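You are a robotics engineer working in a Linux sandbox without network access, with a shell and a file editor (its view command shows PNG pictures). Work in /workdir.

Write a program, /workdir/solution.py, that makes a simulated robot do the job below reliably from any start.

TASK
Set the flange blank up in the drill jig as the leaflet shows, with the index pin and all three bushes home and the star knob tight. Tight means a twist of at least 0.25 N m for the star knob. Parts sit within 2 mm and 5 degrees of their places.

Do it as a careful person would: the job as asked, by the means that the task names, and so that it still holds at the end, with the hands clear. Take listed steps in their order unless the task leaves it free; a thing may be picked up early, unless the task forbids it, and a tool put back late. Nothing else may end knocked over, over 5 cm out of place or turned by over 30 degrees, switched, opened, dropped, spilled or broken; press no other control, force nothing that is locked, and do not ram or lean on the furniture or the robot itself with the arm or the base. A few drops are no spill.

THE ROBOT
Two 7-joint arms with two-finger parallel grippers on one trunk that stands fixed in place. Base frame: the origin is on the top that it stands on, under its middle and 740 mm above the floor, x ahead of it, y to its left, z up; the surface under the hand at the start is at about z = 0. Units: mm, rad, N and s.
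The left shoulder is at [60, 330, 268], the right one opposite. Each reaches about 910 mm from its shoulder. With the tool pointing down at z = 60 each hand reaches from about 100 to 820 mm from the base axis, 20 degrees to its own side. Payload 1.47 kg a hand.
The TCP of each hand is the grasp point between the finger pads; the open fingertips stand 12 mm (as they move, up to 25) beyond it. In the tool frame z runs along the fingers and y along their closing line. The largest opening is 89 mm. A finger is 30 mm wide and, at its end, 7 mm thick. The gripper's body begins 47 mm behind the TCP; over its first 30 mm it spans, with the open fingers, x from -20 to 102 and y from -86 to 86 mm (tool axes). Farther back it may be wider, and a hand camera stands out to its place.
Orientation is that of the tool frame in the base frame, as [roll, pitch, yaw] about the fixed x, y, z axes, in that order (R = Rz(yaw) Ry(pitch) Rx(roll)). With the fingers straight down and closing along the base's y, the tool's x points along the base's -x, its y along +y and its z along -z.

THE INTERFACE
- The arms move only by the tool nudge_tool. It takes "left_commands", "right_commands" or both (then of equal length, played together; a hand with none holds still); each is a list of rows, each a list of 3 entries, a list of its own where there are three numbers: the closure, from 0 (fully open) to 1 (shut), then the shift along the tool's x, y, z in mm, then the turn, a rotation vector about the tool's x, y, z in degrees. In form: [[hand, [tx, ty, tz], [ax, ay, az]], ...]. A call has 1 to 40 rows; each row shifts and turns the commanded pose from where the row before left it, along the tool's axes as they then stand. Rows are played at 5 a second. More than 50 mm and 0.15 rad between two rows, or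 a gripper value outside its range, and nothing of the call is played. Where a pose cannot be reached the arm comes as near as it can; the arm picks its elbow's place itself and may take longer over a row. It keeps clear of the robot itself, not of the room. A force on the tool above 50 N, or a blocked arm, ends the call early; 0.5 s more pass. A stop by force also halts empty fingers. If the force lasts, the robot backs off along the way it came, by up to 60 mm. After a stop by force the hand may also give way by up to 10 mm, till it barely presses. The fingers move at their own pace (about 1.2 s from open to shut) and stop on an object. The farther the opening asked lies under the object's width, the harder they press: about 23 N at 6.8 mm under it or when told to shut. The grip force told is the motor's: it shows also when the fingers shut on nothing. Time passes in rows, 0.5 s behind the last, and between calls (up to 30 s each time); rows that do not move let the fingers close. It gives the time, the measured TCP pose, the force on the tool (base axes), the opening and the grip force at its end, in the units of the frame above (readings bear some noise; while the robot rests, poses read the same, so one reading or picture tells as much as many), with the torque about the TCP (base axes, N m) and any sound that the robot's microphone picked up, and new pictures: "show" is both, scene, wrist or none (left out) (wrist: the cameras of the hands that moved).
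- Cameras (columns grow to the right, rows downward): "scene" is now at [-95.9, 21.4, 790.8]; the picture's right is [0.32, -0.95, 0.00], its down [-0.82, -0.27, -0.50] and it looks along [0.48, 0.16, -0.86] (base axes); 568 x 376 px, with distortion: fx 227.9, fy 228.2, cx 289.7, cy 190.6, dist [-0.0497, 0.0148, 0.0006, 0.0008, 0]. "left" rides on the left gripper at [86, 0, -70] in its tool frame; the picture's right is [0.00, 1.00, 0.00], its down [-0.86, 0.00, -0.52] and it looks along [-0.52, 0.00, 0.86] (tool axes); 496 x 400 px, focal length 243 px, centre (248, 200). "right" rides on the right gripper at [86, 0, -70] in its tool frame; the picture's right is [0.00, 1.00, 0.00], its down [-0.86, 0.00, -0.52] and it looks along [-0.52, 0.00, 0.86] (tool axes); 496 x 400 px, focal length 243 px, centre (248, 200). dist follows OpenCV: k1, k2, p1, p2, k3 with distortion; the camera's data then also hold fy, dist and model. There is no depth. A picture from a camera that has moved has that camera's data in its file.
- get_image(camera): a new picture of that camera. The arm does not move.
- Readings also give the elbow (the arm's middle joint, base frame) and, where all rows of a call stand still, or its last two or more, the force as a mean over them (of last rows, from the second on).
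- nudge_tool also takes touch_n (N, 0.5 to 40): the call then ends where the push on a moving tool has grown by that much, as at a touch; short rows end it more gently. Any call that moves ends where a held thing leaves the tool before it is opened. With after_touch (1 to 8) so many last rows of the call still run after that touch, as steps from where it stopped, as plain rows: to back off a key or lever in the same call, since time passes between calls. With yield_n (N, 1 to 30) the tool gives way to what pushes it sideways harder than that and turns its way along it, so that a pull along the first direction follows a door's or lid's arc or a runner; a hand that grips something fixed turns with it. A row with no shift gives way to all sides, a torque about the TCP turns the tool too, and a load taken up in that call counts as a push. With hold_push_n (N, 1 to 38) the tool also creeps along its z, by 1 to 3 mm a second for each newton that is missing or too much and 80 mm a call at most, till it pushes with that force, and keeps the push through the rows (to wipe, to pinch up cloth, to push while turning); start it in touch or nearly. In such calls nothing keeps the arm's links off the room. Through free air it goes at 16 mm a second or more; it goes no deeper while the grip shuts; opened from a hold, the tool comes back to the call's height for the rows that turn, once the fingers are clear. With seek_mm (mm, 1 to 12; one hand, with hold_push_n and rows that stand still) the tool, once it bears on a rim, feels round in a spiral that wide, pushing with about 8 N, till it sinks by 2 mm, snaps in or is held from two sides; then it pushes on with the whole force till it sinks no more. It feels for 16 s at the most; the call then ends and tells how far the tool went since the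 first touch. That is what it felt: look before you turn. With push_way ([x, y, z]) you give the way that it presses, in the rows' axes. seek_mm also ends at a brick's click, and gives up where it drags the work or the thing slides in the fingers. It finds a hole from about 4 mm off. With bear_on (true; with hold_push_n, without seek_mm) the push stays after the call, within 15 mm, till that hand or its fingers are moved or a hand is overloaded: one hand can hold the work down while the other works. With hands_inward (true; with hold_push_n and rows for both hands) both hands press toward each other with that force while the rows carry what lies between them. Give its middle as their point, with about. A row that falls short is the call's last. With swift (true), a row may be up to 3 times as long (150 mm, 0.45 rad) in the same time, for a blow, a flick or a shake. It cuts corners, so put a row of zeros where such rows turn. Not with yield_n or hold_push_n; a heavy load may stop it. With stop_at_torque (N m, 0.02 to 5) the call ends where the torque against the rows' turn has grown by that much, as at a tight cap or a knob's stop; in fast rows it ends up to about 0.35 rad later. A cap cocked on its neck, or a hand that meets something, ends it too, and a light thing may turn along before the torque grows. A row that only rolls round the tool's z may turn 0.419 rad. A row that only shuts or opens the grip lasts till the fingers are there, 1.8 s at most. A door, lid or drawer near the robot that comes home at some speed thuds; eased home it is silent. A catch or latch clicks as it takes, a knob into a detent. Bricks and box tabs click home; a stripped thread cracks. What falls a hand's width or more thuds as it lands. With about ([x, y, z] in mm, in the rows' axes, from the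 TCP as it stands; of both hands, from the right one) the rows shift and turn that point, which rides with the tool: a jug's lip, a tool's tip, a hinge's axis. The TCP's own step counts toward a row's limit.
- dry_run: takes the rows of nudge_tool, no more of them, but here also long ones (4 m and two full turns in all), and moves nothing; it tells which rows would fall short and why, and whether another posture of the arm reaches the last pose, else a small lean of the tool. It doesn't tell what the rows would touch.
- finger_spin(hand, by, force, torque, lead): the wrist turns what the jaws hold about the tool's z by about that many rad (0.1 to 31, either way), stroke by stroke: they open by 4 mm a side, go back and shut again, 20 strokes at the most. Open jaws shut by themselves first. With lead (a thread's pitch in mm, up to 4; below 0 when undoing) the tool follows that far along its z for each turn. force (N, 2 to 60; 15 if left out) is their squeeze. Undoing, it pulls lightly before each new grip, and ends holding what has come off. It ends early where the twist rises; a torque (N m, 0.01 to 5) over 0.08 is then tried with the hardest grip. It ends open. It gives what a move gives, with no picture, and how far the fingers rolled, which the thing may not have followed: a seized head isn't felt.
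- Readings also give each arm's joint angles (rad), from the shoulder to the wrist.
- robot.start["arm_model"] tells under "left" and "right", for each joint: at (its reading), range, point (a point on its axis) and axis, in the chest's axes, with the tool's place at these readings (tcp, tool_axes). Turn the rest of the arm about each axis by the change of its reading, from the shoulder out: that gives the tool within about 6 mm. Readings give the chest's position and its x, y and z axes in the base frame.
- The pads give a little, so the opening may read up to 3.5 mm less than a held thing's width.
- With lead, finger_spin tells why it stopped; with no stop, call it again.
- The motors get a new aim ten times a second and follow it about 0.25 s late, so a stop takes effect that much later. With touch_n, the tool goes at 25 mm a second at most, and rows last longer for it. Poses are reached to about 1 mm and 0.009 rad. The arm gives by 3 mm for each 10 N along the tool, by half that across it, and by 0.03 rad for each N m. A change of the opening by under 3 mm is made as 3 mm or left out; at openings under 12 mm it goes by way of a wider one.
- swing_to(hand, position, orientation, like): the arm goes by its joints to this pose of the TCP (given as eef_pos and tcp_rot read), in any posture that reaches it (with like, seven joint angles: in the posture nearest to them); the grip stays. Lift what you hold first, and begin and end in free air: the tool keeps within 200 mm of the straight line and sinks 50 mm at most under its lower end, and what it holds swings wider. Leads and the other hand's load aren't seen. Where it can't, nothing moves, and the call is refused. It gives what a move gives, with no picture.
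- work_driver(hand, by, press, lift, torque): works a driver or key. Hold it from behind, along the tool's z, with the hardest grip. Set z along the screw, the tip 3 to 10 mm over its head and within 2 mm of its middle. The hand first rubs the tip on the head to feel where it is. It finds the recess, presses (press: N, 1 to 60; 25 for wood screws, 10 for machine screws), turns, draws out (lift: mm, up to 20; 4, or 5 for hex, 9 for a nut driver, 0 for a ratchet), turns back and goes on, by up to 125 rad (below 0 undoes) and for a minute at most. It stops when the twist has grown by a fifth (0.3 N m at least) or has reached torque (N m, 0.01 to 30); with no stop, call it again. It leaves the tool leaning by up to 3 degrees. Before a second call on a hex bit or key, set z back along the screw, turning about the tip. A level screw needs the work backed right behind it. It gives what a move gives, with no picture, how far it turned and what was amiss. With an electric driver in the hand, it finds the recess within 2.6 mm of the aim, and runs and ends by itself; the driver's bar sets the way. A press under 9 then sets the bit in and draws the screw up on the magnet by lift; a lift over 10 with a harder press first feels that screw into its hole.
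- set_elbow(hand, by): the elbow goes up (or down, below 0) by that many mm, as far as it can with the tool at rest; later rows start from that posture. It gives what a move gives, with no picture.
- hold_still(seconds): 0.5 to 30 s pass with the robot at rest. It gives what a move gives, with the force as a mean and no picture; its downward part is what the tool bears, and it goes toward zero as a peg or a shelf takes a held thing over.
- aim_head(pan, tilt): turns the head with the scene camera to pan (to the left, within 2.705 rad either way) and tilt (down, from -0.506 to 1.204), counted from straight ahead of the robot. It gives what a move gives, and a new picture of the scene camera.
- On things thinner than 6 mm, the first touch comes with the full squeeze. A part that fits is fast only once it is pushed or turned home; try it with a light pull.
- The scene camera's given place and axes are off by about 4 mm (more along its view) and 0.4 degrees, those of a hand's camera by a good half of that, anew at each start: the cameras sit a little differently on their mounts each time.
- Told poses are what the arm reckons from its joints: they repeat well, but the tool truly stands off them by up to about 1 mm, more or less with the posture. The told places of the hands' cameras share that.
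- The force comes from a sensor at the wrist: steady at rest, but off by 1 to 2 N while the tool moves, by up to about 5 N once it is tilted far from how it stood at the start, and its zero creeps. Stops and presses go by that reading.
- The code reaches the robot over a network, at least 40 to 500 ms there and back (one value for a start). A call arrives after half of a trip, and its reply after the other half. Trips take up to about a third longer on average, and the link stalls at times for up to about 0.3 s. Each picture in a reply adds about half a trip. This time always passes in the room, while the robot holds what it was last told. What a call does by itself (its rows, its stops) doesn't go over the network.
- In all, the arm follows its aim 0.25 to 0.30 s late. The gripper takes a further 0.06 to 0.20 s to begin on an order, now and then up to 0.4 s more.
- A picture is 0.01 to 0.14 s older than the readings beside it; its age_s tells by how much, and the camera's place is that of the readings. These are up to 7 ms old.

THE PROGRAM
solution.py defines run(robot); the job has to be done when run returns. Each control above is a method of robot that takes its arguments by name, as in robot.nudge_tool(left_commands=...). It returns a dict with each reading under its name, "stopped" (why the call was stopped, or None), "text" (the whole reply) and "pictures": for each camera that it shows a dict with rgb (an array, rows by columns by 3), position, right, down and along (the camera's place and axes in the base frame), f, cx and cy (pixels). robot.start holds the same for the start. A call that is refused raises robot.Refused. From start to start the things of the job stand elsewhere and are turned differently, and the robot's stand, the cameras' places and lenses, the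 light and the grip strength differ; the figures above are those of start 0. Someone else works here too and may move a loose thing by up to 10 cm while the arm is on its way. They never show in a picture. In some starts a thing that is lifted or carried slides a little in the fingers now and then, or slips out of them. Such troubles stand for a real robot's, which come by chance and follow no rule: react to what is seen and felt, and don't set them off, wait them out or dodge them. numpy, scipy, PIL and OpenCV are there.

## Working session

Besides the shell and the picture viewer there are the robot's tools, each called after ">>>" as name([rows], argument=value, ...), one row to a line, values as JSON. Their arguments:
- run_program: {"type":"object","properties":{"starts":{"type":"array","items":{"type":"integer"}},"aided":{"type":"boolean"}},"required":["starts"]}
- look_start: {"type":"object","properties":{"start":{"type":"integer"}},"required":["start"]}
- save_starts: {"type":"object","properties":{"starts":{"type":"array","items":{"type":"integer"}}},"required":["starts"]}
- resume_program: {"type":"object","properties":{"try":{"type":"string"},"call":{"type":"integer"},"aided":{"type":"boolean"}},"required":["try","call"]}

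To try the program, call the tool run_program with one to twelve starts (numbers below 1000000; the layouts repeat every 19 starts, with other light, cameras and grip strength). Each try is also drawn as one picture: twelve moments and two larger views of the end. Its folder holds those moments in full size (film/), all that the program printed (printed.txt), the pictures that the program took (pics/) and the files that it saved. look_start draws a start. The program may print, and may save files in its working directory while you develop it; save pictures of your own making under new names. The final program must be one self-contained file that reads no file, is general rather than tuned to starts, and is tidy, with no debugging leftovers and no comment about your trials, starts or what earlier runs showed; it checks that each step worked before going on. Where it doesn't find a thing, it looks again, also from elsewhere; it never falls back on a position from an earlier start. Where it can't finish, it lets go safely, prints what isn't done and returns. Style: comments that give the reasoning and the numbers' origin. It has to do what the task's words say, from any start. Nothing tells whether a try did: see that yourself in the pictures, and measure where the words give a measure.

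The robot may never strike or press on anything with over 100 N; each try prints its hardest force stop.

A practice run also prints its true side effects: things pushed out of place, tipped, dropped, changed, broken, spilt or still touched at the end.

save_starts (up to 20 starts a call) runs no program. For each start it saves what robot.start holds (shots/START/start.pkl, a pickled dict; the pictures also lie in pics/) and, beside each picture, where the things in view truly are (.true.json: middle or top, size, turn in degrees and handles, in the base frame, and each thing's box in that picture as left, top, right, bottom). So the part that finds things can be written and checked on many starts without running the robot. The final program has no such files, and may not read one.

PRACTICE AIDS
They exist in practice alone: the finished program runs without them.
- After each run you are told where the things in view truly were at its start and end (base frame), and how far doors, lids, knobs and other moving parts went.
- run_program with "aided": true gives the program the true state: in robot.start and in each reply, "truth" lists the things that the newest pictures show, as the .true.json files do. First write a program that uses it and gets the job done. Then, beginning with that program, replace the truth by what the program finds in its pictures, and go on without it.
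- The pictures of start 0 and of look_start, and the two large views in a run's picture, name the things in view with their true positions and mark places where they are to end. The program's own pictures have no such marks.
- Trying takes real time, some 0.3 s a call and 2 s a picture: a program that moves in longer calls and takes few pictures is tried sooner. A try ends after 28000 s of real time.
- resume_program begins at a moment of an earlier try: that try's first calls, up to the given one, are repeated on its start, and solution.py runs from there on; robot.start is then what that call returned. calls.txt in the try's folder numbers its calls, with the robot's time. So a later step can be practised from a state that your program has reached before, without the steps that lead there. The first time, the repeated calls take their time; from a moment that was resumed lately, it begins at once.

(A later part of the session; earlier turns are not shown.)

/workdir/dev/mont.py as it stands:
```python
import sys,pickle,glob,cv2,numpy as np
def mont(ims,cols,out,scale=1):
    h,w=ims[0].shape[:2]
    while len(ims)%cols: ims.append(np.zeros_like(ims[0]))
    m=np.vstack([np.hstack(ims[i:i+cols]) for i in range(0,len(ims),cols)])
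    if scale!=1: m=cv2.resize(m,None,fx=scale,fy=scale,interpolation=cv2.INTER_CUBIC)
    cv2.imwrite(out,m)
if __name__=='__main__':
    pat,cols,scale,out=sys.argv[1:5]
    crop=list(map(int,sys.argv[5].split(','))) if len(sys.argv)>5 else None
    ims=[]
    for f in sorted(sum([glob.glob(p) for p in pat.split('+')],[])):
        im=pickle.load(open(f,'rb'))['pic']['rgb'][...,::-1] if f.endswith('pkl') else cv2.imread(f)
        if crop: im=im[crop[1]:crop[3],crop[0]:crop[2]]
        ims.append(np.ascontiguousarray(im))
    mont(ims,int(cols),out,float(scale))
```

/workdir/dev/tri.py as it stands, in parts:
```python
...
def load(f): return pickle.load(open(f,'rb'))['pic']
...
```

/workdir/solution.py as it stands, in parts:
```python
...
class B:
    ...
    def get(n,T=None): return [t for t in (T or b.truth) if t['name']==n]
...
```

```bash
cd /workdir && cat > /tmp/c.py <<'E'
import pickle,glob,numpy as np
from scipy.spatial.transform import Rotation as Rot
for f in sorted(glob.glob('runs/008_start12/shot*.pkl'))[::3]+sorted(glob.glob('runs/010_start0/shot*.pkl'))[::3]:
    d=pickle.load(open(f,'rb')); h=d['hand']; p=d['pic']; R=Rot.from_euler('xyz',d['st'][h+'_tcp_rot']).as_matrix()
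    C=np.array([p['right'],p['down'],p['along']]).T
    print(f[-24:],h,(R.T@(np.array(p['position'])-d['st'][h+'_eef_pos'])).round(2),(R.T@C)[:,2].round(4),(R.T@C)[:,0].round(4))
print({k:v for k,v in d['st'].items() if k not in('arm_model','truth','text')})
print(d['truth'][:3])
E
python3 /tmp/c.py; cat runs/010_start0/calls.txt | head -20; tail -3 runs/010_start0/calls.txt; ls -la --time-style=full-iso runs/010_start0/{solution.py,printed.txt,shot_001_odd.pkl,shot_022_knob.pkl} runs/010_start17/{solution.py,printed.txt}
```

```text
/shot_001_blank_over.pkl left [ 86.84   1.26 -70.62] [-0.5194  0.0012  0.8545] [ 1.5e-03  1.0e+00 -6.0e-04]
shot_004_blank_hover.pkl left [ 86.5    0.89 -70.5 ] [-5.178e-01  8.000e-04  8.555e-01] [ 6.e-04  1.e+00 -6.e-04]
/shot_007_plate_over.pkl left [ 83.6    0.31 -69.59] [-0.5174 -0.0023  0.8557] [-0.0017  1.      0.0017]
shot_010_plate_hover.pkl left [ 87.39   0.36 -70.49] [-0.5173  0.0009  0.8558] [-7.0e-04  1.0e+00 -1.4e-03]
12/shot_013_pin_over.pkl right [ 85.    -0.39 -70.1 ] [-5.192e-01  8.000e-04  8.546e-01] [ 3.e-04  1.e+00 -8.e-04]
2/shot_016_pin_hover.pkl right [ 8.548e+01  2.000e-02 -6.976e+01] [-0.5198  0.0012  0.8542] [ 1.1e-03  1.0e+00 -8.0e-04]
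2/shot_019_bush_over.pkl right [ 8.534e+01 -1.000e-02 -6.973e+01] [-0.5197  0.0017  0.8545] [ 4.0e-04  1.0e+00 -1.7e-03]
/shot_022_bush_hover.pkl right [ 85.89   0.41 -70.26] [-0.5166  0.0015  0.8563] [-1.0e-04  1.0e+00 -1.7e-03]
2/shot_025_bush_over.pkl right [ 85.41  -0.45 -69.74] [-5.188e-01 -2.000e-04  8.549e-01] [-0.0019  1.     -0.001 ]
/shot_028_bush_hover.pkl right [ 84.91  -0.16 -70.3 ] [-0.5192 -0.0016  0.8548] [-1.9e-03  1.0e+00  7.0e-04]
2/shot_031_bush_over.pkl right [ 85.01   0.12 -69.85] [-5.195e-01  1.000e-04  8.545e-01] [-0.  1.  0.]
/shot_034_bush_hover.pkl right [ 85.36  -0.74 -70.07] [-0.5179  0.001   0.8554] [ 3.e-04  1.e+00 -1.e-03]
shot_037_washer_over.pkl right [ 85.    -0.49 -70.1 ] [-0.5192  0.0031  0.8547] [ 3.0e-04  1.0e+00 -3.4e-03]
hot_040_washer_hover.pkl right [ 85.1    0.12 -70.1 ] [-5.185e-01 -1.000e-04  8.550e-01] [1.e-04 1.e+00 0.e+00]
2/shot_043_knob_over.pkl right [ 85.04  -0.4  -70.13] [-5.195e-01  2.000e-04  8.545e-01] [-1.e-04  1.e+00 -3.e-04]
/shot_046_knob_hover.pkl right [ 84.6  -0.1 -70.1] [-5.176e-01  3.000e-04  8.557e-01] [-8.e-04  1.e+00 -8.e-04]
_start0/shot_001_odd.pkl right [ 86.04  -0.78 -69.63] [-5.172e-01 -5.000e-04  8.559e-01] [-1.1e-03  1.0e+00 -2.0e-04]
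_start0/shot_004_odd.pkl right [ 85.69  -0.33 -70.1 ] [-0.5162 -0.0014  0.8565] [-2.3e-03  1.0e+00  3.0e-04]
start0/shot_007_find.pkl right [ 85.15  -0.5  -70.43] [-0.5161 -0.0014  0.8565] [-5.0e-04  1.0e+00  1.1e-03]
_start0/shot_010_pin.pkl right [ 85.2   -0.45 -70.19] [-5.166e-01  4.000e-04  8.562e-01] [-0.0018  1.     -0.0016]
_start0/shot_013_pin.pkl right [ 85.28   0.14 -70.2 ] [-5.17e-01 -3.00e-04  8.56e-01] [-0.e+00  1.e+00  3.e-04]
start0/shot_016_find.pkl right [ 8.539e+01  5.000e-02 -7.006e+01] [-0.5177 -0.0018  0.8556] [-2.5e-03  1.0e+00  6.0e-04]
start0/shot_019_knob.pkl right [ 85.09  -0.44 -70.5 ] [-5.159e-01 -6.000e-04  8.567e-01] [-6.e-04  1.e+00  5.e-04]
start0/shot_022_knob.pkl right [ 85.79  -0.3  -69.96] [-0.5181 -0.0013  0.8554] [-1.9e-03  1.0e+00  3.0e-04]
{'stopped': None, 'clock': 89.0, 'left_eef_pos': [300.3, 599.7, 300.3], 'left_tcp_rot': [-3.142, 0.002, -3.14], 'left_force': [-0.2, -0.1, -0.1], 'left_ft_torque': [0.02, -0.04, 0.0], 'left_grip_width': 88.8, 'left_grasp_force': 0.1, 'left_joint angles': [0.908, -1.325, -0.892, 2.117, -0.965, 1.974, -3.042], 'left_elbow': [-78.0, 572.8, 371.0], 'right_eef_pos': [201.0, -218.0, 137.7], 'right_tcp_rot': [3.14, 0.003, 3.138], 'right_force': [-0.1, -0.8, -0.1], 'right_ft_torque': [0.12, -0.03, 0.01], 'right_grip_width': 88.8, 'right_grasp_force': 0.0, 'right_joint angles': [0.805, -1.145, -0.154, 3.084, -0.152, 1.199, -2.342], 'right_elbow': [-104.0, -513.2, 436.0], 'chest position': [-0.1, 0.1, 268.1], 'chest axes': [[1.0, 0.0, 0.0], [0.0, 1.0, 0.0], [0.0, 0.0, 1.0]], 'head pan, tilt': [0.323, 1.042], "left joints allow a turn about the tool's z of": [0.349, -6.283], 'left_mean force': [-0.18, 0.03, -0.07], 'right_mean force': [-0.46, -0.73, 0.09], "right joints allow a turn about the tool's z of":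 [4.189, -1.571]}
[{'name': 'flange blank', 'centre': [253.0, 158.0, 15.0], 'size': [100.0, 100.0, 30.0], 'yaw': -47.0, 'tilt': 0, 'foot_top_z': [0.0, 30.0]}, {'name': 'jig plate', 'centre': [443.0, 390.0, 13.0], 'size': [141.0, 108.0, 26.0], 'yaw': -25.0, 'tilt': 0, 'foot_top_z': [0.0, 26.0]}, {'name': 'drill bush', 'centre': [584.0, -144.0, 12.0], 'size': [20.0, 20.0, 23.0], 'yaw': 88.0, 'tilt': 0, 'foot_top_z': [0.0, 23.0]}]
1 3.2 s nudge_tool
2 4.1 s nudge_tool
3 5.9 s nudge_tool
4 6.9 s nudge_tool
5 7.0 s get_image
6 8.1 s nudge_tool
7 8.2 s get_image
8 10.0 s nudge_tool
9 10.1 s get_image
10 13.0 s nudge_tool
11 13.1 s get_image
12 14.9 s nudge_tool
13 15.0 s get_image
14 16.2 s nudge_tool
15 16.3 s get_image
16 17.8 s nudge_tool
17 17.9 s get_image
18 20.6 s nudge_tool
19 23.4 s nudge_tool
20 24.8 s nudge_tool
62 89.0 s nudge_tool
63 89.1 s get_image
64 91.2 s nudge_tool
-rw-r--r-- 1 agent agent   4616 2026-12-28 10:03:45.153253146 +0000 runs/010_start0/printed.txt
-rw-r--r-- 1 agent agent 602482 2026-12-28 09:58:54.428353306 +0000 runs/010_start0/shot_001_odd.pkl
-rw-r--r-- 1 agent agent 601830 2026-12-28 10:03:40.188330176 +0000 runs/010_start0/shot_022_knob.pkl
-rw-r--r-- 1 agent agent   4545 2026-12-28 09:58:33.258908617 +0000 runs/010_start0/solution.py
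-rw-r--r-- 1 agent agent   2245 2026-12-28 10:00:52.825260885 +0000 runs/010_start17/printed.txt
-rw-r--r-- 1 agent agent   4545 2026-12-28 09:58:32.793267173 +0000 runs/010_start17/solution.py
```

```bash
cd /workdir && cat > /tmp/c.py <<'E'
import pickle,glob,numpy as np,os
for r in ['008_start12','010_start0','007_start13']:
    fs=sorted(glob.glob(f'runs/{r}/shot*.pkl')); t=[os.path.getmtime(f) for f in fs]; c=[pickle.load(open(f,'rb'))['st']['clock'] for f in fs]
    dt,dc=np.diff(t),np.diff(c); print(r,np.polyfit(dc,dt,1),np.round(dt[:14],1),np.round(dc[:14],1))
E
python3 /tmp/c.py; ls -la --time-style=full-iso runs/009_start12/; tail -2 runs/009_start12/calls.txt; nproc; ps aux --sort=-%cpu | head -5
```

```text
008_start12 [  7.92834796 -12.30060325] [ 6.9 11.5 13.4 18.1 70.6 12.4  5.9 11.  21.6 13.5 80.3 13.6  6.  10.1] [ 2.8  3.7  4.2  5.5 20.4  6.5  2.8  4.   8.7  4.7 13.2  6.8  2.8  3.4]
010_start0 [ 3.49680374 -0.06321952] [ 5.5  6.9 10.6  7.   4.2  5.4 69.1  5.   4.7  7.6 12.9 14.5 11.8  6.3] [ 1.2  1.9  3.   1.9  1.3  1.6 19.2  1.1  1.6  2.6  3.3  4.8  3.8  1.4]
007_start13 [1.8749369 0.5609876] [ 3.8  4.9  4.4  5.   5.2  5.1  3.6  5.5 14.2  3.5  5.3  5.9  6.1  3.8] [2.  2.6 2.4 2.6 2.8 2.7 1.8 3.1 8.1 1.8 2.6 3.2 3.  1.8]
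total 6724
drwxr-xr-x  4 agent agent    4096 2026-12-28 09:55:21.965275743 +0000 .
drwxr-xr-x 11 agent agent    4096 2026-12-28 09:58:33.253267153 +0000 ..
-rw-r--r--  1 agent agent    3372 1970-01-01 00:00:00.000000000 +0000 calls.txt
drwxr-xr-x  2 agent agent    4096 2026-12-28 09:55:21.941275744 +0000 film
-rw-r--r--  1 agent agent 1396819 1970-01-01 00:00:00.000000000 +0000 film.png
drwxr-xr-x  2 agent agent    4096 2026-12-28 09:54:30.235229158 +0000 pics
-rw-r--r--  1 agent agent    6750 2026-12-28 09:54:45.549277379 +0000 printed.txt
-rw-r--r--  1 agent agent  602110 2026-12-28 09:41:45.077310162 +0000 shot_001_right.pkl
-rw-r--r--  1 agent agent  602220 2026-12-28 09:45:26.623514283 +0000 shot_002_right.pkl
-rw-r--r--  1 agent agent  602222 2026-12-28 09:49:31.856764111 +0000 shot_003_right.pkl
-rw-r--r--  1 agent agent  602335 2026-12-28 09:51:51.792382034 +0000 shot_004_right.pkl
-rw-r--r--  1 agent agent  602336 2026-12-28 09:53:19.163124371 +0000 shot_005_right.pkl
-rw-r--r--  1 agent agent  602538 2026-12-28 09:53:44.365525109 +0000 shot_006_right.pkl
-rw-r--r--  1 agent agent  602682 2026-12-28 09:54:00.298064250 +0000 shot_007_right.pkl
-rw-r--r--  1 agent agent  602683 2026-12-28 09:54:14.089808586 +0000 shot_008_right.pkl
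-rw-r--r--  1 agent agent  602679 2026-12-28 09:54:30.249278066 +0000 shot_009_right.pkl
-rw-r--r--  1 agent agent    3790 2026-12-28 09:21:58.713896620 +0000 solution.py
155 401.2 s nudge_tool
156 402.5 s nudge_tool
2
USER       PID %CPU %MEM    VSZ   RSS TTY      STAT START   TIME COMMAND
root      1690  0.3  0.0      0     0 ?        I    09:54   0:03 [kdamond.0]
root         1  0.3  0.3  64984 12796 ?        S<Ll 08:27   0:21 /process_api --firecracker-init --addr 0.0.0.0:2024 --max-ws-buffer-size 32768 --block-local-connections --log-vsock-port 5002 --control-vsock-port 5001 --listen-vsock-port 2024 --tcp-readiness-only --auth-required
root      1858  0.0  0.0      0     0 ?        I    10:00   0:00 [kworker/1:1-events]
```

```bash
cd /workdir && python3 -c "
import pickle
d=pickle.load(open('shots/0/start.pkl','rb'))
for h in ('left','right'):
    m=d['arm_model'][h]
    for k,v in m.items():
        if isinstance(v,list) and isinstance(v[0],dict):
            for j in v: print(h,j)
        else: print(h,k,v)
print([k for k in d])
"; sed -n 57,200p runs/009_start12/solution.py; grep -v '^right_\|^left_\|^chest\|^head' runs/009_start12/printed.txt | cut -c1-330; sed -n 133,160p runs/009_start12/calls.txt | tr '\n' ';'
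```

```text
left at [1.4097, -0.7676, -0.8313, 2.24118, -0.5421, 1.48894, -2.35009]
left range [[-3.05433, 3.05433], [-2.02458, 2.05949], [-3.05433, 3.05433], [-0.05236, 3.15905], [-3.05433, 3.05433], [-1.65806, 3.10669], [-3.05433, 3.05433]]
left point [[60.0, 330.0, 0.0], [60.0, 330.0, 0.0], [27.4, 530.8, 210.9], [69.7, 511.9, 235.4], [342.1, 293.7, 274.1], [342.1, 293.7, 274.1], [395.8, 239.7, 177.2]]
left axis [[0.0, 0.0, -1.0], [0.9871, 0.1604, 0.0], [0.1114, -0.6855, -0.7195], [0.5799, 0.6328, -0.5131], [-0.7016, 0.7081, 0.0804], [0.7104, 0.7038, 0.0014], [-0.002, 0.0, 1.0]]
left slides [False, False, False, False, False, False, False]
left tcp [396.1, 239.7, 27.4]
left tool_axes [[-1.0, -0.0013, -0.002], [-0.0013, 1.0, 0.0], [0.002, 0.0, -1.0]]
right at [0.64647, -0.21101, 0.02566, 2.04919, 0.00646, 1.30411, -2.47121]
right range [[-3.05433, 3.05433], [-2.02458, 2.05949], [-3.05433, 3.05433], [-0.05236, 3.15905], [-3.05433, 3.05433], [-1.65806, 3.10669], [-3.05433, 3.05433]]
right point [[60.0, -330.0, 0.0], [60.0, -330.0, 0.0], [11.0, -367.0, 286.5], [51.2, -335.0, 297.5], [325.8, -116.8, 281.7], [325.8, -116.8, 281.7], [385.3, -69.5, 184.7]]
right axis [[0.0, 0.0, 1.0], [-0.6024, 0.7982, 0.0], [-0.1672, -0.1262, 0.9778], [-0.6222, 0.7828, -0.0054], [0.7559, 0.599, -0.2643], [-0.6209, 0.7839, 0.0009], [-0.0012, 0.0002, -1.0]]
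right slides [False, False, False, False, False, False, False]
right tcp [385.1, -69.5, 34.9]
right tool_axes [[-1.0, 0.0004, 0.0012], [0.0004, 1.0, 0.0002], [-0.0012, 0.0002, -1.0]]
['stopped', 'text', 'clock', 'left_eef_pos', 'left_tcp_rot', 'left_force', 'left_ft_torque', 'left_grip_width', 'left_grasp_force', 'left_joint angles', 'left_elbow', 'right_eef_pos', 'right_tcp_rot', 'right_force', 'right_ft_torque', 'right_grip_width', 'right_grasp_force', 'right_joint angles', 'right_elbow', 'chest position', 'chest axes', 'head pan, tilt', 'pictures', 'arm_model']
        q,Q=b.cmd[h]
        if np.linalg.norm((q-p)[:2])>70:
            b.move(h,[q[0],q[1],max(q[2],150)],Q)
            b.move(h,[p[0],p[1],max(p[2],150)],R)
        b.move(h,p,R)
        b.pic(h,name)
def run(robot):
    b=B(robot); h='right'
    def sh(o):
        b.up(o); b.cmd[h]=b.pose(h)
        print({k:v for k,v in o.items() if k not in('pictures','text','truth') and not k.startswith(('left','chest','head'))})
    sh(robot.nudge_tool(right_commands=[[1,Z3,Z3]]*4,hold_push_n=4))
    sh(robot.nudge_tool(right_commands=[[1,Z3,[0,0,20]]]*9,hold_push_n=4,stop_at_torque=0.15))
    b.pic(h); print([t for t in b.truth if t['name']=='star knob'])
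    for i in range(4):
        o=robot.finger_spin(hand=h,by=20,force=20,torque=0.45,lead=1.5); sh(o)
        b.pic(h); print([t for t in b.truth if t['name']=='star knob'])
    b.g[h]=0.3
    b.grip(h,1)
    for i in range(4):
        sh(robot.nudge_tool(right_commands=[[1,Z3,[0,0,1]]]*5+[[1,Z3,Z3]]*2,stop_at_torque=0.4))
        b.pic(h); print([t for t in b.truth if t['name']=='star knob'])
    b.grip(h,0.2); b.move(h,[390,50,200])
{'stopped': None, 'clock': 219.3, 'right_eef_pos': [390.2, 50.8, 116.6], 'right_tcp_rot': [-3.136, -0.002, -3.142], 'right_force': [-2.7, 1.0, 4.0], 'right_mean force': [-2.43, 1.1, 3.36], 'right_ft_torque': [-0.06, -0.01, 0.0], 'right_grip_width': 42.8, 'right_grasp_force': 26.9, 'right_joint angles': [2.901, -0.646, -1.901, 2.
{'stopped': None, 'clock': 221.8, 'right_eef_pos': [389.9, 50.7, 115.6], 'right_tcp_rot': [-3.133, 0.002, 0.002], 'right_force': [-2.7, 2.3, 2.0], 'right_ft_torque': [0.23, -0.13, 0.04], 'right_grip_width': 42.8, 'right_grasp_force': 27.1, 'right_joint angles': [3.072, -0.436, -2.149, 2.053, -0.463, 0.89, 1.18], 'right_elbow': [
[{'name': 'star knob', 'centre': [390.0, 50.0, 93.0], 'size': [44.0, 40.0, 28.0], 'yaw': 16.0, 'tilt': 0, 'foot_top_z': [79.0, 107.0]}]
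{'stopped': None, 'clock': 288.5, 'right_eef_pos': [390.2, 50.5, 111.9], 'right_tcp_rot': [-3.14, 0.0, -1.401], 'right_force': [-0.3, -0.1, -0.6], 'right_mean force': [-0.19, -0.08, -0.78], 'right_ft_torque': [0.01, -0.04, 0.0], 'right_grip_width': 63.1, 'right_grasp_force': 0.1, 'right_joint angles': [3.026, -0.49, -2.086, 2.04
[{'name': 'star knob', 'centre': [390.0, 50.0, 89.0], 'size': [44.0, 40.0, 28.0], 'yaw': 115.0, 'tilt': 0, 'foot_top_z': [75.0, 103.0]}]
{'stopped': None, 'clock': 352.7, 'right_eef_pos': [389.8, 51.2, 108.1], 'right_tcp_rot': [-3.141, 0.014, -1.401], 'right_force': [-0.5, -0.1, -0.4], 'right_mean force': [-0.41, 0.11, -0.88], 'right_ft_torque': [0.01, -0.07, 0.0], 'right_grip_width': 62.9, 'right_grasp_force': 0.1, 'right_joint angles': [3.019, -0.497, -2.086, 2
[{'name': 'star knob', 'centre': [390.0, 50.0, 85.0], 'size': [44.0, 40.0, 28.0], 'yaw': -66.0, 'tilt': 0, 'foot_top_z': [71.0, 99.0]}]
{'stopped': 'the twist at the wrist rose to the torque asked for', 'clock': 378.9, 'right_eef_pos': [390.1, 50.7, 107.3], 'right_tcp_rot': [-3.138, -0.007, 0.869], 'right_force': [-0.8, 0.0, -0.6], 'right_mean force': [-0.93, -0.05, -0.56], 'right_ft_torque': [0.0, -0.13, 0.01], 'right_grip_width': 62.9, 'right_grasp_force': 0.0
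[{'name': 'star knob', 'centre': [390.0, 50.0, 85.0], 'size': [44.0, 40.0, 28.0], 'yaw': 174.0, 'tilt': 0, 'foot_top_z': [71.0, 99.0]}]
{'stopped': 'the twist at the wrist rose to the torque asked for', 'clock': 391.8, 'right_eef_pos': [390.2, 50.9, 107.1], 'right_tcp_rot': [-3.141, -0.009, 0.876], 'right_force': [-0.9, 0.3, -0.4], 'right_mean force': [-0.86, 0.05, -0.48], 'right_ft_torque': [-0.04, -0.13, 0.0], 'right_grip_width': 59.2, 'right_grasp_force': 0.0
[{'name': 'star knob', 'centre': [390.0, 50.0, 85.0], 'size': [44.0, 40.0, 28.0], 'yaw': 171.0, 'tilt': 0, 'foot_top_z': [71.0, 99.0]}]
grip right 1 39.2 27.9 [-0.8, -2.5, 1.0] 393.6 None
{'stopped': 'stopped in row 4 (right hand): the torque grew by the amount asked; the commanded pose is now the measured one', 'clock': 394.9, 'right_eef_pos': [390.2, 50.9, 107.1], 'right_tcp_rot': [3.14, -0.009, 0.871], 'right_force': [-0.8, -2.4, 1.1], 'right_ft_torque': [0.4, 0.2, -0.11], 'right_grip_width': 39.2, 'right_gras
[{'name': 'star knob', 'centre': [390.0, 50.0, 85.0], 'size': [44.0, 40.0, 28.0], 'yaw': 171.0, 'tilt': 0, 'foot_top_z': [71.0, 99.0]}]
{'stopped': 'stopped in row 3 (right hand): the torque grew by the amount asked; the commanded pose is now the measured one', 'clock': 396.4, 'right_eef_pos': [390.2, 50.9, 107.1], 'right_tcp_rot': [3.14, -0.009, 0.873], 'right_force': [-1.2, 1.1, -0.3], 'right_ft_torque': [-0.5, -0.28, -0.15], 'right_grip_width': 39.2, 'right_g
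[{'name': 'star knob', 'centre': [390.0, 50.0, 85.0], 'size': [44.0, 40.0, 28.0], 'yaw': 171.0, 'tilt': 0, 'foot_top_z': [71.0, 99.0]}]
{'stopped': 'stopped in row 3 (right hand): the torque grew by the amount asked; the commanded pose is now the measured one', 'clock': 397.8, 'right_eef_pos': [390.1, 50.9, 107.1], 'right_tcp_rot': [3.138, -0.01, 0.873], 'right_force': [-1.5, 1.3, -0.5], 'right_ft_torque': [-0.48, -0.37, -0.11], 'right_grip_width': 39.2, 'right_
[{'name': 'star knob', 'centre': [390.0, 50.0, 85.0], 'size': [44.0, 40.0, 28.0], 'yaw': 171.0, 'tilt': 0, 'foot_top_z': [71.0, 99.0]}]
{'stopped': 'stopped in row 4 (right hand): the torque grew by the amount asked; the commanded pose is now the measured one', 'clock': 399.4, 'right_eef_pos': [390.1, 50.9, 107.0], 'right_tcp_rot': [3.138, -0.01, 0.864], 'right_force': [-0.9, -2.1, 0.4], 'right_ft_torque': [0.54, 0.15, 0.09], 'right_grip_width': 39.2, 'right_gra
[{'name': 'star knob', 'centre': [390.0, 50.0, 85.0], 'size': [44.0, 40.0, 28.0], 'yaw': 170.0, 'tilt': 0, 'foot_top_z': [71.0, 99.0]}]
grip right 0.2 70.8 0.1 [-0.9, 0.2, -0.6] 401.2 None
move right [390  50 200] err [-0.5 -0.1  0.1] [ 0.0015 -0.0013  0.003 ] None [-1.0, 0.3, -0.6] 70.8 t 402.5
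133 217.5 s nudge_tool;134 217.7 s get_image;135 219.3 s nudge_tool;136 221.8 s nudge_tool;137 222.0 s get_image;138 288.5 s finger_spin;139 288.7 s get_image;140 352.7 s finger_spin;141 352.8 s get_image;142 378.9 s finger_spin;143 379.0 s get_image;144 391.8 s finger_spin;145 392.0 s get_image;146 393.6 s nudge_tool;147 394.9 s nudge_tool;148 395.0 s get_image;149 396.4 s nudge_tool;150 396.6 s get_image;151 397.8 s nudge_tool;152 398.0 s get_image;153 399.4 s nudge_tool;154 399.6 s get_image;155 401.2 s nudge_tool;156 402.5 s nudge_tool;
```

```bash
cd /workdir && cat dev/g2.py; echo ------; cat dev/g1.py; sed -n 57,100p runs/007_start13/solution.py; python3 dev/mont.py 'runs/007_start13/shot*jig*.pkl' 4 1 pics/a.png
```

```text
from geo import *
from g1 import jig
M={'left':np.zeros(6),'right':np.zeros(6)}
p0=dict(x=391,y=50,a=-157,d=74,zs=22,rs=32,zp=34,rp=12,zh=34,rh=5.3,zt=81,rt=4,x0=-80,x1=109,w=67.5,zb=14)
vs=[V(f) for f in sorted(glob.glob('../runs/007_start13/shot*jig*.pkl'))]
p,M=fit(vs,jig,p0,list(p0),M,ranges=(6,4,3))
vs+=[V('start13_left.pkl'),V('start13_right.pkl')]
p,M=fit(vs,jig,p,list(p0),M,True)
pickle.dump(M,open('M13.pkl','wb'))
for h in M:
    fit([v for v in vs if v.hand==h],jig,p,list(p0),M,True,ranges=(2,1.5))
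vs=[V(f) for f in sorted(glob.glob('../runs/004_start1/shot*jig.pkl'))]+[V('start1_left.pkl')]
p.update(x=338.5,y=101)
p2,M=fit(vs,jig,p,['x','y','a'],{'left':np.zeros(6),'right':np.zeros(6)},True)
p2,M=fit(vs,jig,p2,list(p0),M,True)
pickle.dump(M,open('M1.pkl','wb'))
------
from geo import *
def jig(p,o):
    c=[('seat',circ(0,0,p['zs'],p['rs']),L),('post',circ(p['d'],0,p['zp'],p['rp'],30),L),('hole',circ(p['d'],0,p['zh'],p['rh'],20),Dk),('stud',circ(0,0,p['zt'],p['rt'],20),ANY+(far,))]
    G=(-1,1,0,far); G=(.6,-1,.4,far)
    x0,x1,w,z=p['x0'],p['x1'],p['w'],p['zb']
    c+=[('b',line([x0+10,-w,z],[x1-10,-w,z]),G),('b',line([x1,-w+10,z],[x1,w-10,z]),G),('b',line([x1-10,w,z],[x0+10,w,z]),G),('b',line([x0,w-10,z],[x0,-w+10,z]),G)]
    return place(c,p['x'],p['y'],p['a']),[(p['x'],p['y'],12,20,45),(p['x'],p['y'],5,45,p['zt']-1)]
if __name__=='__main__':
  M={'left':np.zeros(6),'right':np.zeros(6)}
  p0=dict(x=388,y=53,a=-157,d=74,zs=20,rs=32.5,zp=34,rp=12,zh=34,rh=5,zt=81,rt=4,x0=-80,x1=108,w=67,zb=14)
  from tri import *
  vs=[V(f) for f in sorted(glob.glob('../runs/007_start13/shot*jig.pkl'))]
  p,M=fit(vs,jig,p0,['x','y','a'],M,ranges=(12,8,6))
  p,M=fit(vs,jig,p,list(p0),M,True,out='../pics/a.png',zoom=(110,100,386,300,2))
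  vs=[V(f) for f in sorted(glob.glob('../runs/007_start13/shot*jigR.pkl'))]
  p2,M=fit(vs,jig,p,list(p0),M,True)
  pickle.dump(M,open('M13.pkl','wb'))
  vs=[V(f) for f in sorted(glob.glob('../runs/004_start1/shot*jig.pkl'))]
  p.update(x=338.5,y=101)
  p2,M=fit(vs,jig,p,list(p0),{'left':np.zeros(6),'right':np.zeros(6)},True)
  pickle.dump(M,open('M1.pkl','wb'))
        q,Q=b.cmd[h]
        if np.linalg.norm((q-p)[:2])>70:
            b.move(h,[q[0],q[1],max(q[2],150)],Q)
            b.move(h,[p[0],p[1],max(p[2],150)],R)
        b.move(h,p,R)
        b.pic(h,name)
def run(robot):
    b=B(robot)
    # start 13: plate 457,280  blank 256,339  jig near 390,50
    b.move('right',[330,-400,300],DOWN)
    for y,pi in [(0,0),(0,-31),(-50,0),(0,20),(60,0),(120,0),(180,0),(180,-31),(120,20)]:
        b.look('left',[388,50,35],180,y,pi,'jig')
    b.move('left',[380,150,200],TR(60)); b.move('left',[400,250,200],TR(0))
    for y,pi in [(0,0),(0,-31),(0,25),(80,0),(160,0),(160,25),(90,25)]:
        b.look('left',[457,280,13],150,y,pi,'plate')
    b.move('left',[400,300,150],TR(120))
    b.pic('left','find')
    t=[t['centre'] for t in b.truth if t['name']=='flange blank'][0]
    for y,pi in [(120,0),(180,0),(180,-31),(180,25),(220,15)]:
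        t=[t['centre'] for t in b.truth if t['name']=='flange blank'][0]
        b.look('left',t,150,y,pi,'blank')
    b.move('left',[400,400,200],TR(90)); b.move('left',[350,500,300],TR(0))
    for y,pi in [(0,0),(0,-31),(-40,0),(60,0),(120,0),(180,0),(230,0)]:
        b.look('right',[388,50,35],180,-y,pi,'jigR') if y<=60 and y>=-40 and False else None
    for y,pi in [(0,0),(0,-31),(50,0),(-60,0),(-120,0),(-180,0)]:
        b.look('right',[388,50,35],180,y,pi,'jigR')
    b.move('right',[380,-100,200],TR(-90)); b.move('right',[380,-200,200],TR(0))
    for nm,t in [('bush',[350,-231,12]),('knob',[633,-273,14]),('block',[460,-220,11])]:
        for y,pi in [(0,0),(0,-31),(0,28),(-60,28),(-120,0),(-60,-31)]:
            b.look('right',t,135 if nm!='block' else 180,y,pi,nm)
```

View /workdir/pics/a.png

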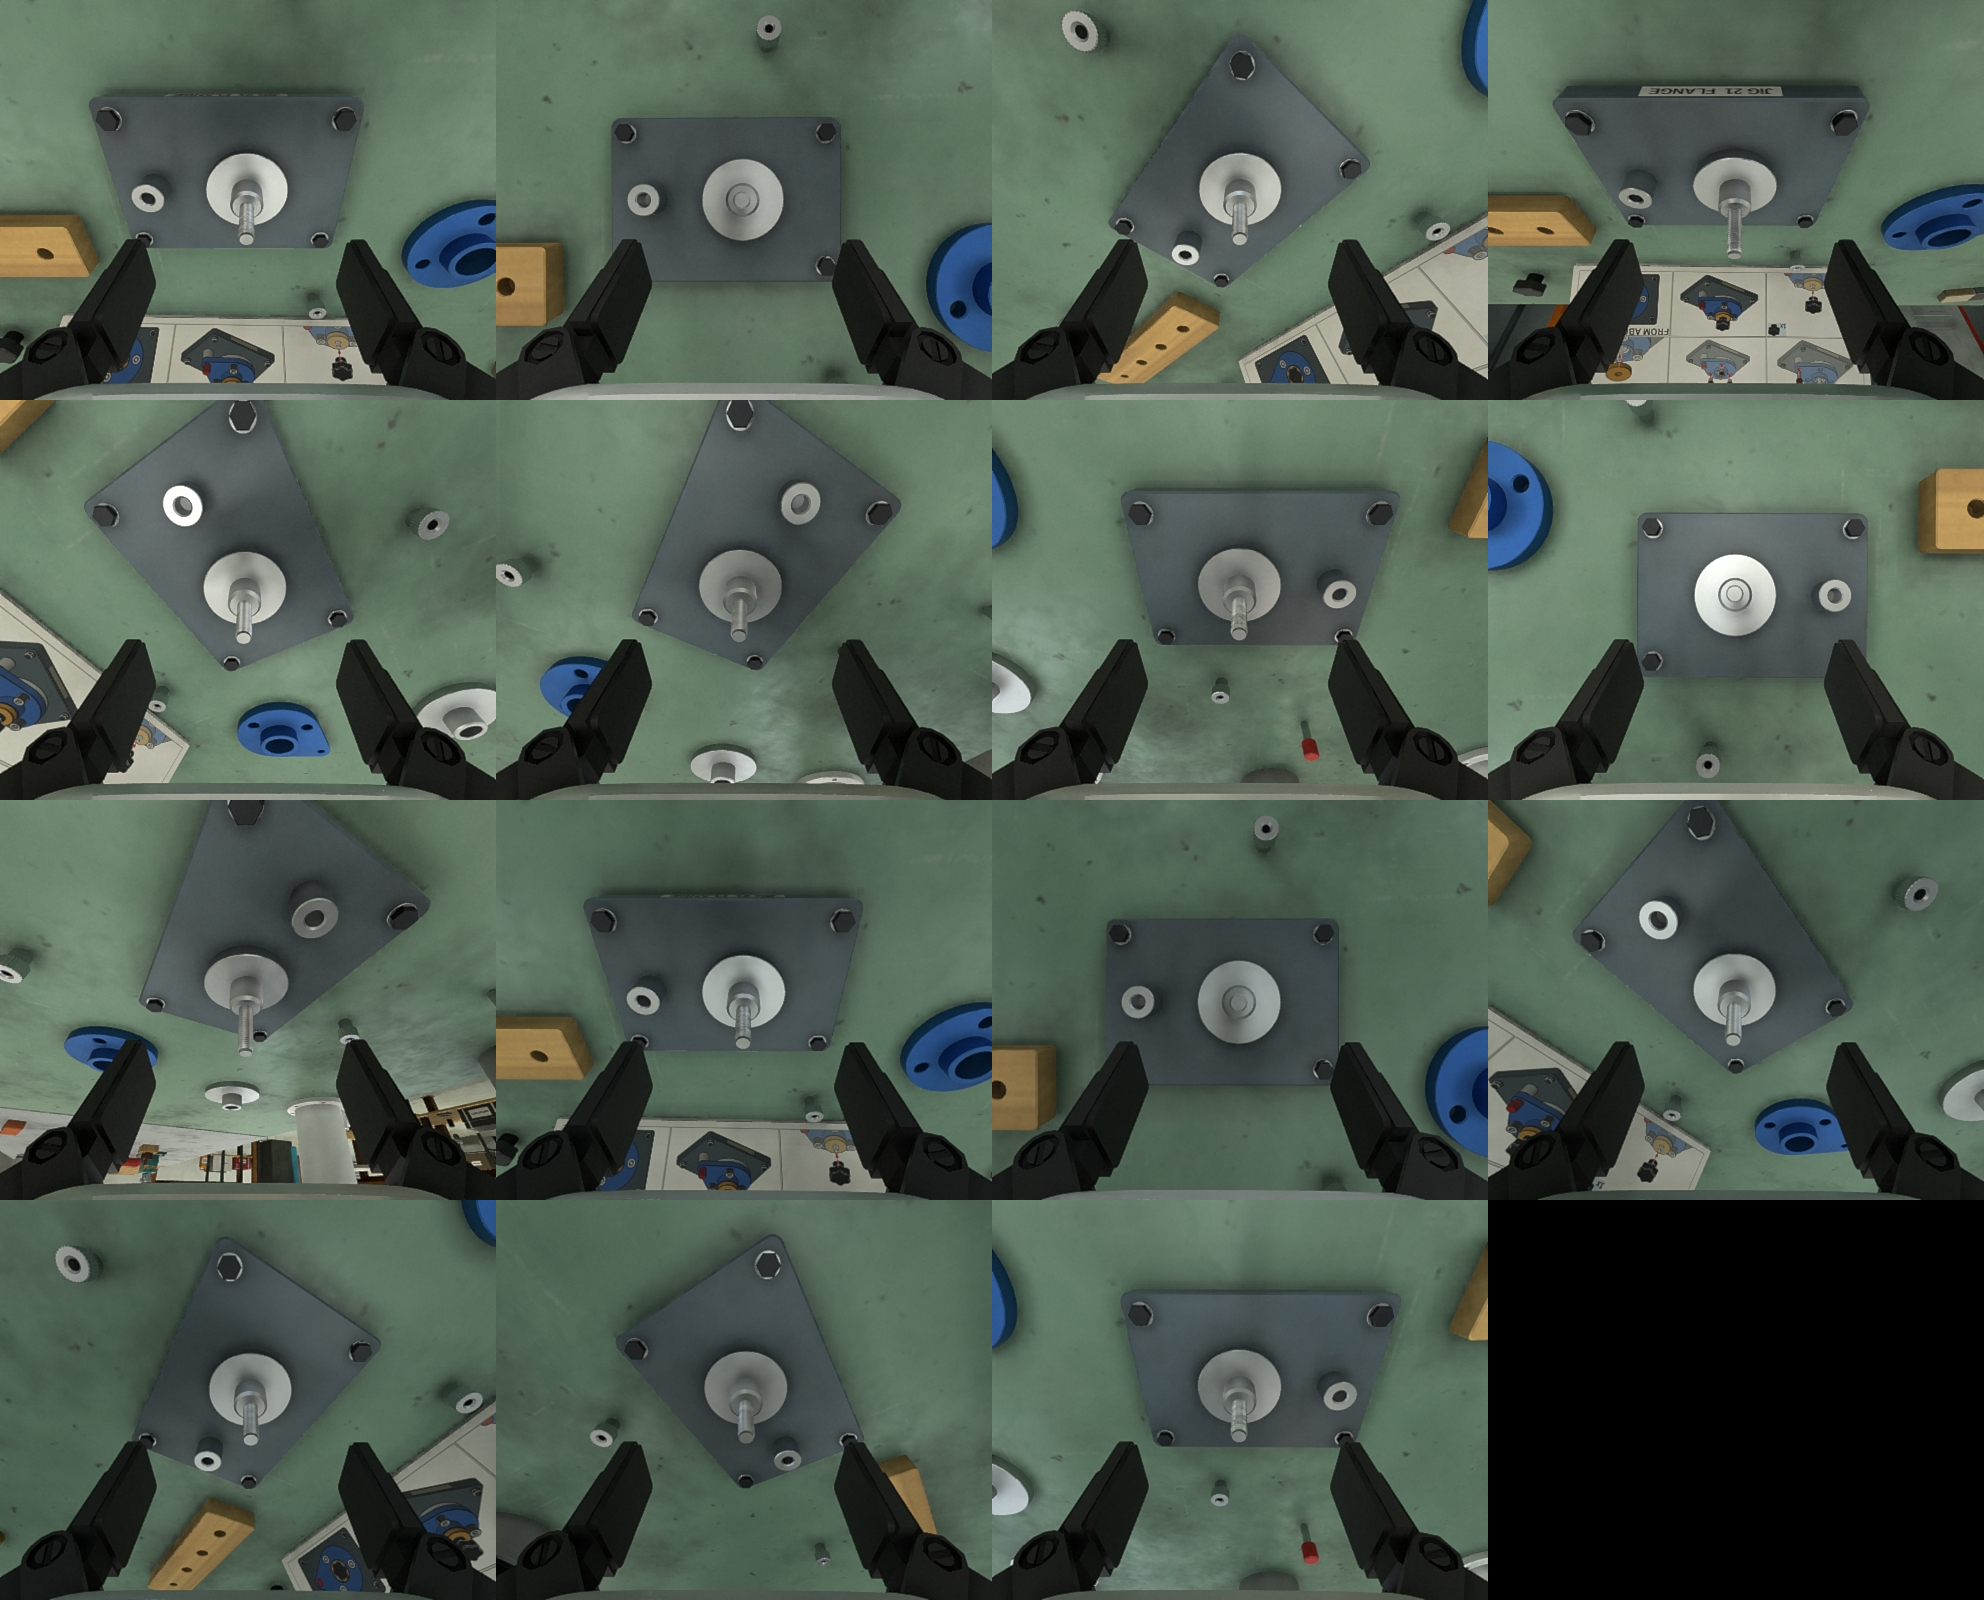

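```bash
mkdir -p /workdir/src && cd /workdir && cat > dev/arm0.py <<'E'
import math, pickle
from collections import namedtuple
import numpy as np, cv2
from scipy.spatial.transform import Rotation
Pose = namedtuple('Pose', 'at yaw pitch', defaults=(0.0,))
def turn(axis, deg): return Rotation.from_euler(axis, deg, degrees=True).as_matrix()
def tool_axes(yaw, pitch=0.0): return turn('z', yaw) @ turn('y', -pitch) @ np.diag([-1.0, 1.0, -1.0])
def wrap(a): return (a + 180.0) % 360.0 - 180.0
def heading(v): return math.degrees(math.atan2(v[1], v[0]))
class Arm:
    def __init__(self, robot, side):
        self.robot, self.side, self.reply = robot, side, robot.start
        self.base = np.array(robot.start['arm_model'][side]['point'][0][:2])
        self.sense = 1 if side == 'left' else -1
        self.closure = 0.0; self.n=0
        self.resync()
    def read(self, name): return self.reply[f'{self.side}_{name}']
    @property
    def at(self): return np.array(self.read('eef_pos'), float)
    @property
    def axes(self): return Rotation.from_euler('xyz', self.read('tcp_rot')).as_matrix()
    def resync(self):
        R = self.axes
        rough = heading(self.at[:2] - self.base) + self.sense * (math.degrees(self.read('joint angles')[6]) + 180)
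        yaw = rough + wrap(heading(R[:, 1]) - 90 - rough)
        self.aim = Pose(self.at, yaw, math.degrees(math.atan2(-R[2, 0], -R[2, 2])))
        self.aim_axes = R
    def easy(self, xy, yaw, margin=15):
        out = heading(np.asarray(xy)[:2] - self.base)
        return out + self.sense * float(np.clip(wrap(self.sense * (yaw - out) - 90) + 90, margin, 360 - margin))
    def rows(self, path, step):
        rows, last, R = [], self.aim, self.aim_axes
        for goal in path:
            way = np.asarray(goal.at, float) - last.at
            dyaw, dpitch = goal.yaw - last.yaw, goal.pitch - last.pitch
            roll = np.linalg.norm(way) < 0.01 and abs(goal.pitch) + abs(last.pitch) < 0.01
            n = max(1, math.ceil(np.linalg.norm(way) / step), math.ceil(math.hypot(dyaw, dpitch) / (22.5 if roll else 7.8)))
            for i in range(1, n + 1):
                Q = tool_axes(last.yaw + dyaw * i / n, last.pitch + dpitch * i / n)
                rows.append([self.closure, (R.T @ way / n).tolist(), Rotation.from_matrix(R.T @ Q).as_rotvec(degrees=True).tolist()])
                R = Q
            last = goal._replace(at=np.asarray(goal.at, float))
        return rows, last
    def go(self, *path, step=48, rest=0, look=None, **options):
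        rows, last = self.rows(path, step)
        rows += [[self.closure, [0, 0, 0], [0, 0, 0]]] * rest
        while rows:
            o = dict(options)
            if look and len(rows) <= 40: o['show'] = 'wrist'
            self.reply = self.robot.nudge_tool(**{self.side + '_commands': rows[:40]}, **o)
            rows = [] if self.reply['stopped'] else rows[40:]
        self.aim, self.aim_axes = last, tool_axes(last.yaw, last.pitch)
        err = self.at - last.at; e = Rotation.from_matrix(self.axes @ self.aim_axes.T).as_rotvec()
        print(self.side, np.round(last.at, 1), round(last.yaw), round(last.pitch), 'err', err.round(1), e.round(4), self.reply['stopped'], self.read('joint angles'), self.reply['clock'])
        if self.reply['stopped'] or np.linalg.norm(err) > 3 or np.linalg.norm(e) > 0.03: self.resync()
        if look:
            self.n+=1
            pickle.dump({'pic':self.reply['pictures'][self.side],'hand':self.side,'st':{k:v for k,v in self.reply.items() if k not in('pictures','truth')},'truth':self.reply.get('truth')},open(f"shot_{int(self.reply['clock']*10):05d}_{look}.pkl",'wb'))
        return err
E
cat dev/arm0.py > solution.py; cat >> solution.py <<'E'
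def run(robot):
    A={s:Arm(robot,s) for s in('left','right')}; T={}
    def note(tr):
        for t in tr or []:
            for k in [k for k in T if k[0]==t['name'] and (t['name']!='drill bush' or np.hypot(k[1]-t['centre'][0],k[2]-t['centre'][1])<10)]: del T[k]
            T[(t['name'],)+tuple(t['centre'][:2])]=t
    for h in A:
        pickle.dump({'pic':robot.start['pictures'][h],'hand':h,'st':{k:v for k,v in robot.start.items() if k not in('pictures','truth')},'truth':robot.start.get('truth')},open(f"shot_00000{h[0]}_survey.pkl",'wb'))
    note(robot.start['truth'])
    def park(a): a.go(Pose([a.aim.at[0],a.aim.at[1],max(a.aim.at[2],200)],a.aim.yaw),Pose([280,a.sense*620,320],a.easy([280,a.sense*620],0)))
    def survey(a,spots):
        for x,y,pitch in spots:
            yaw=a.easy([x+60,y],0); at=np.array([x,y,400])-tool_axes(yaw,pitch)@[86,0,-70]
            a.go(Pose(at,yaw,pitch),rest=1,look='survey'); note(a.reply['truth'])
    survey(A['left'],[(450,320,-10),(270,330,-25),(270,560,-25),(440,560,-10)])
    survey(A['right'],[(270,-400,-25),(450,-400,-10),(450,-160,-10),(450,80,-10),(270,80,-25),(270,-160,-25)])
    P=[t for t in T.values() if t['name'] in('drill bush','flange blank','jig plate','index pin','clamp washer','star knob')]
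    def hand(t):
        c=np.array(t['centre'][:2]); r=np.linalg.norm(c-A['right'].base)
        return 'right' if 220<r<650 or np.linalg.norm(c-A['left'].base)<220 else 'left'
    for h in('right','left'):
        a=A[h]; L=[t for t in P if hand(t)==h]
        if h=='left' and L: park(A['right'])
        while L:
            t=min(L,key=lambda t:np.linalg.norm(t['centre'][:2]-a.at[:2])); L.remove(t); c=t['centre'][:2]
            yaw=a.easy(c,0); z=130
            path=[Pose([*c,z],yaw)]
            if c[0]>520 or a.at[0]>520: path=[Pose([min(a.at[0],500),a.at[1],z],a.aim.yaw),Pose([min(c[0],500),c[1],z],yaw)]+path
            a.go(*path,rest=2,look=t['name'].split()[-1])
E
cat > dev/build.sh <<'E'
#!/bin/bash
# build.sh [extra files]: concatenates the sources into solution.py
cd /workdir && cat src/[0-9]*.py "$@" > solution.py && python3 -m py_compile solution.py && wc -l solution.py
E
chmod +x dev/build.sh
```

```text
(no output)
```

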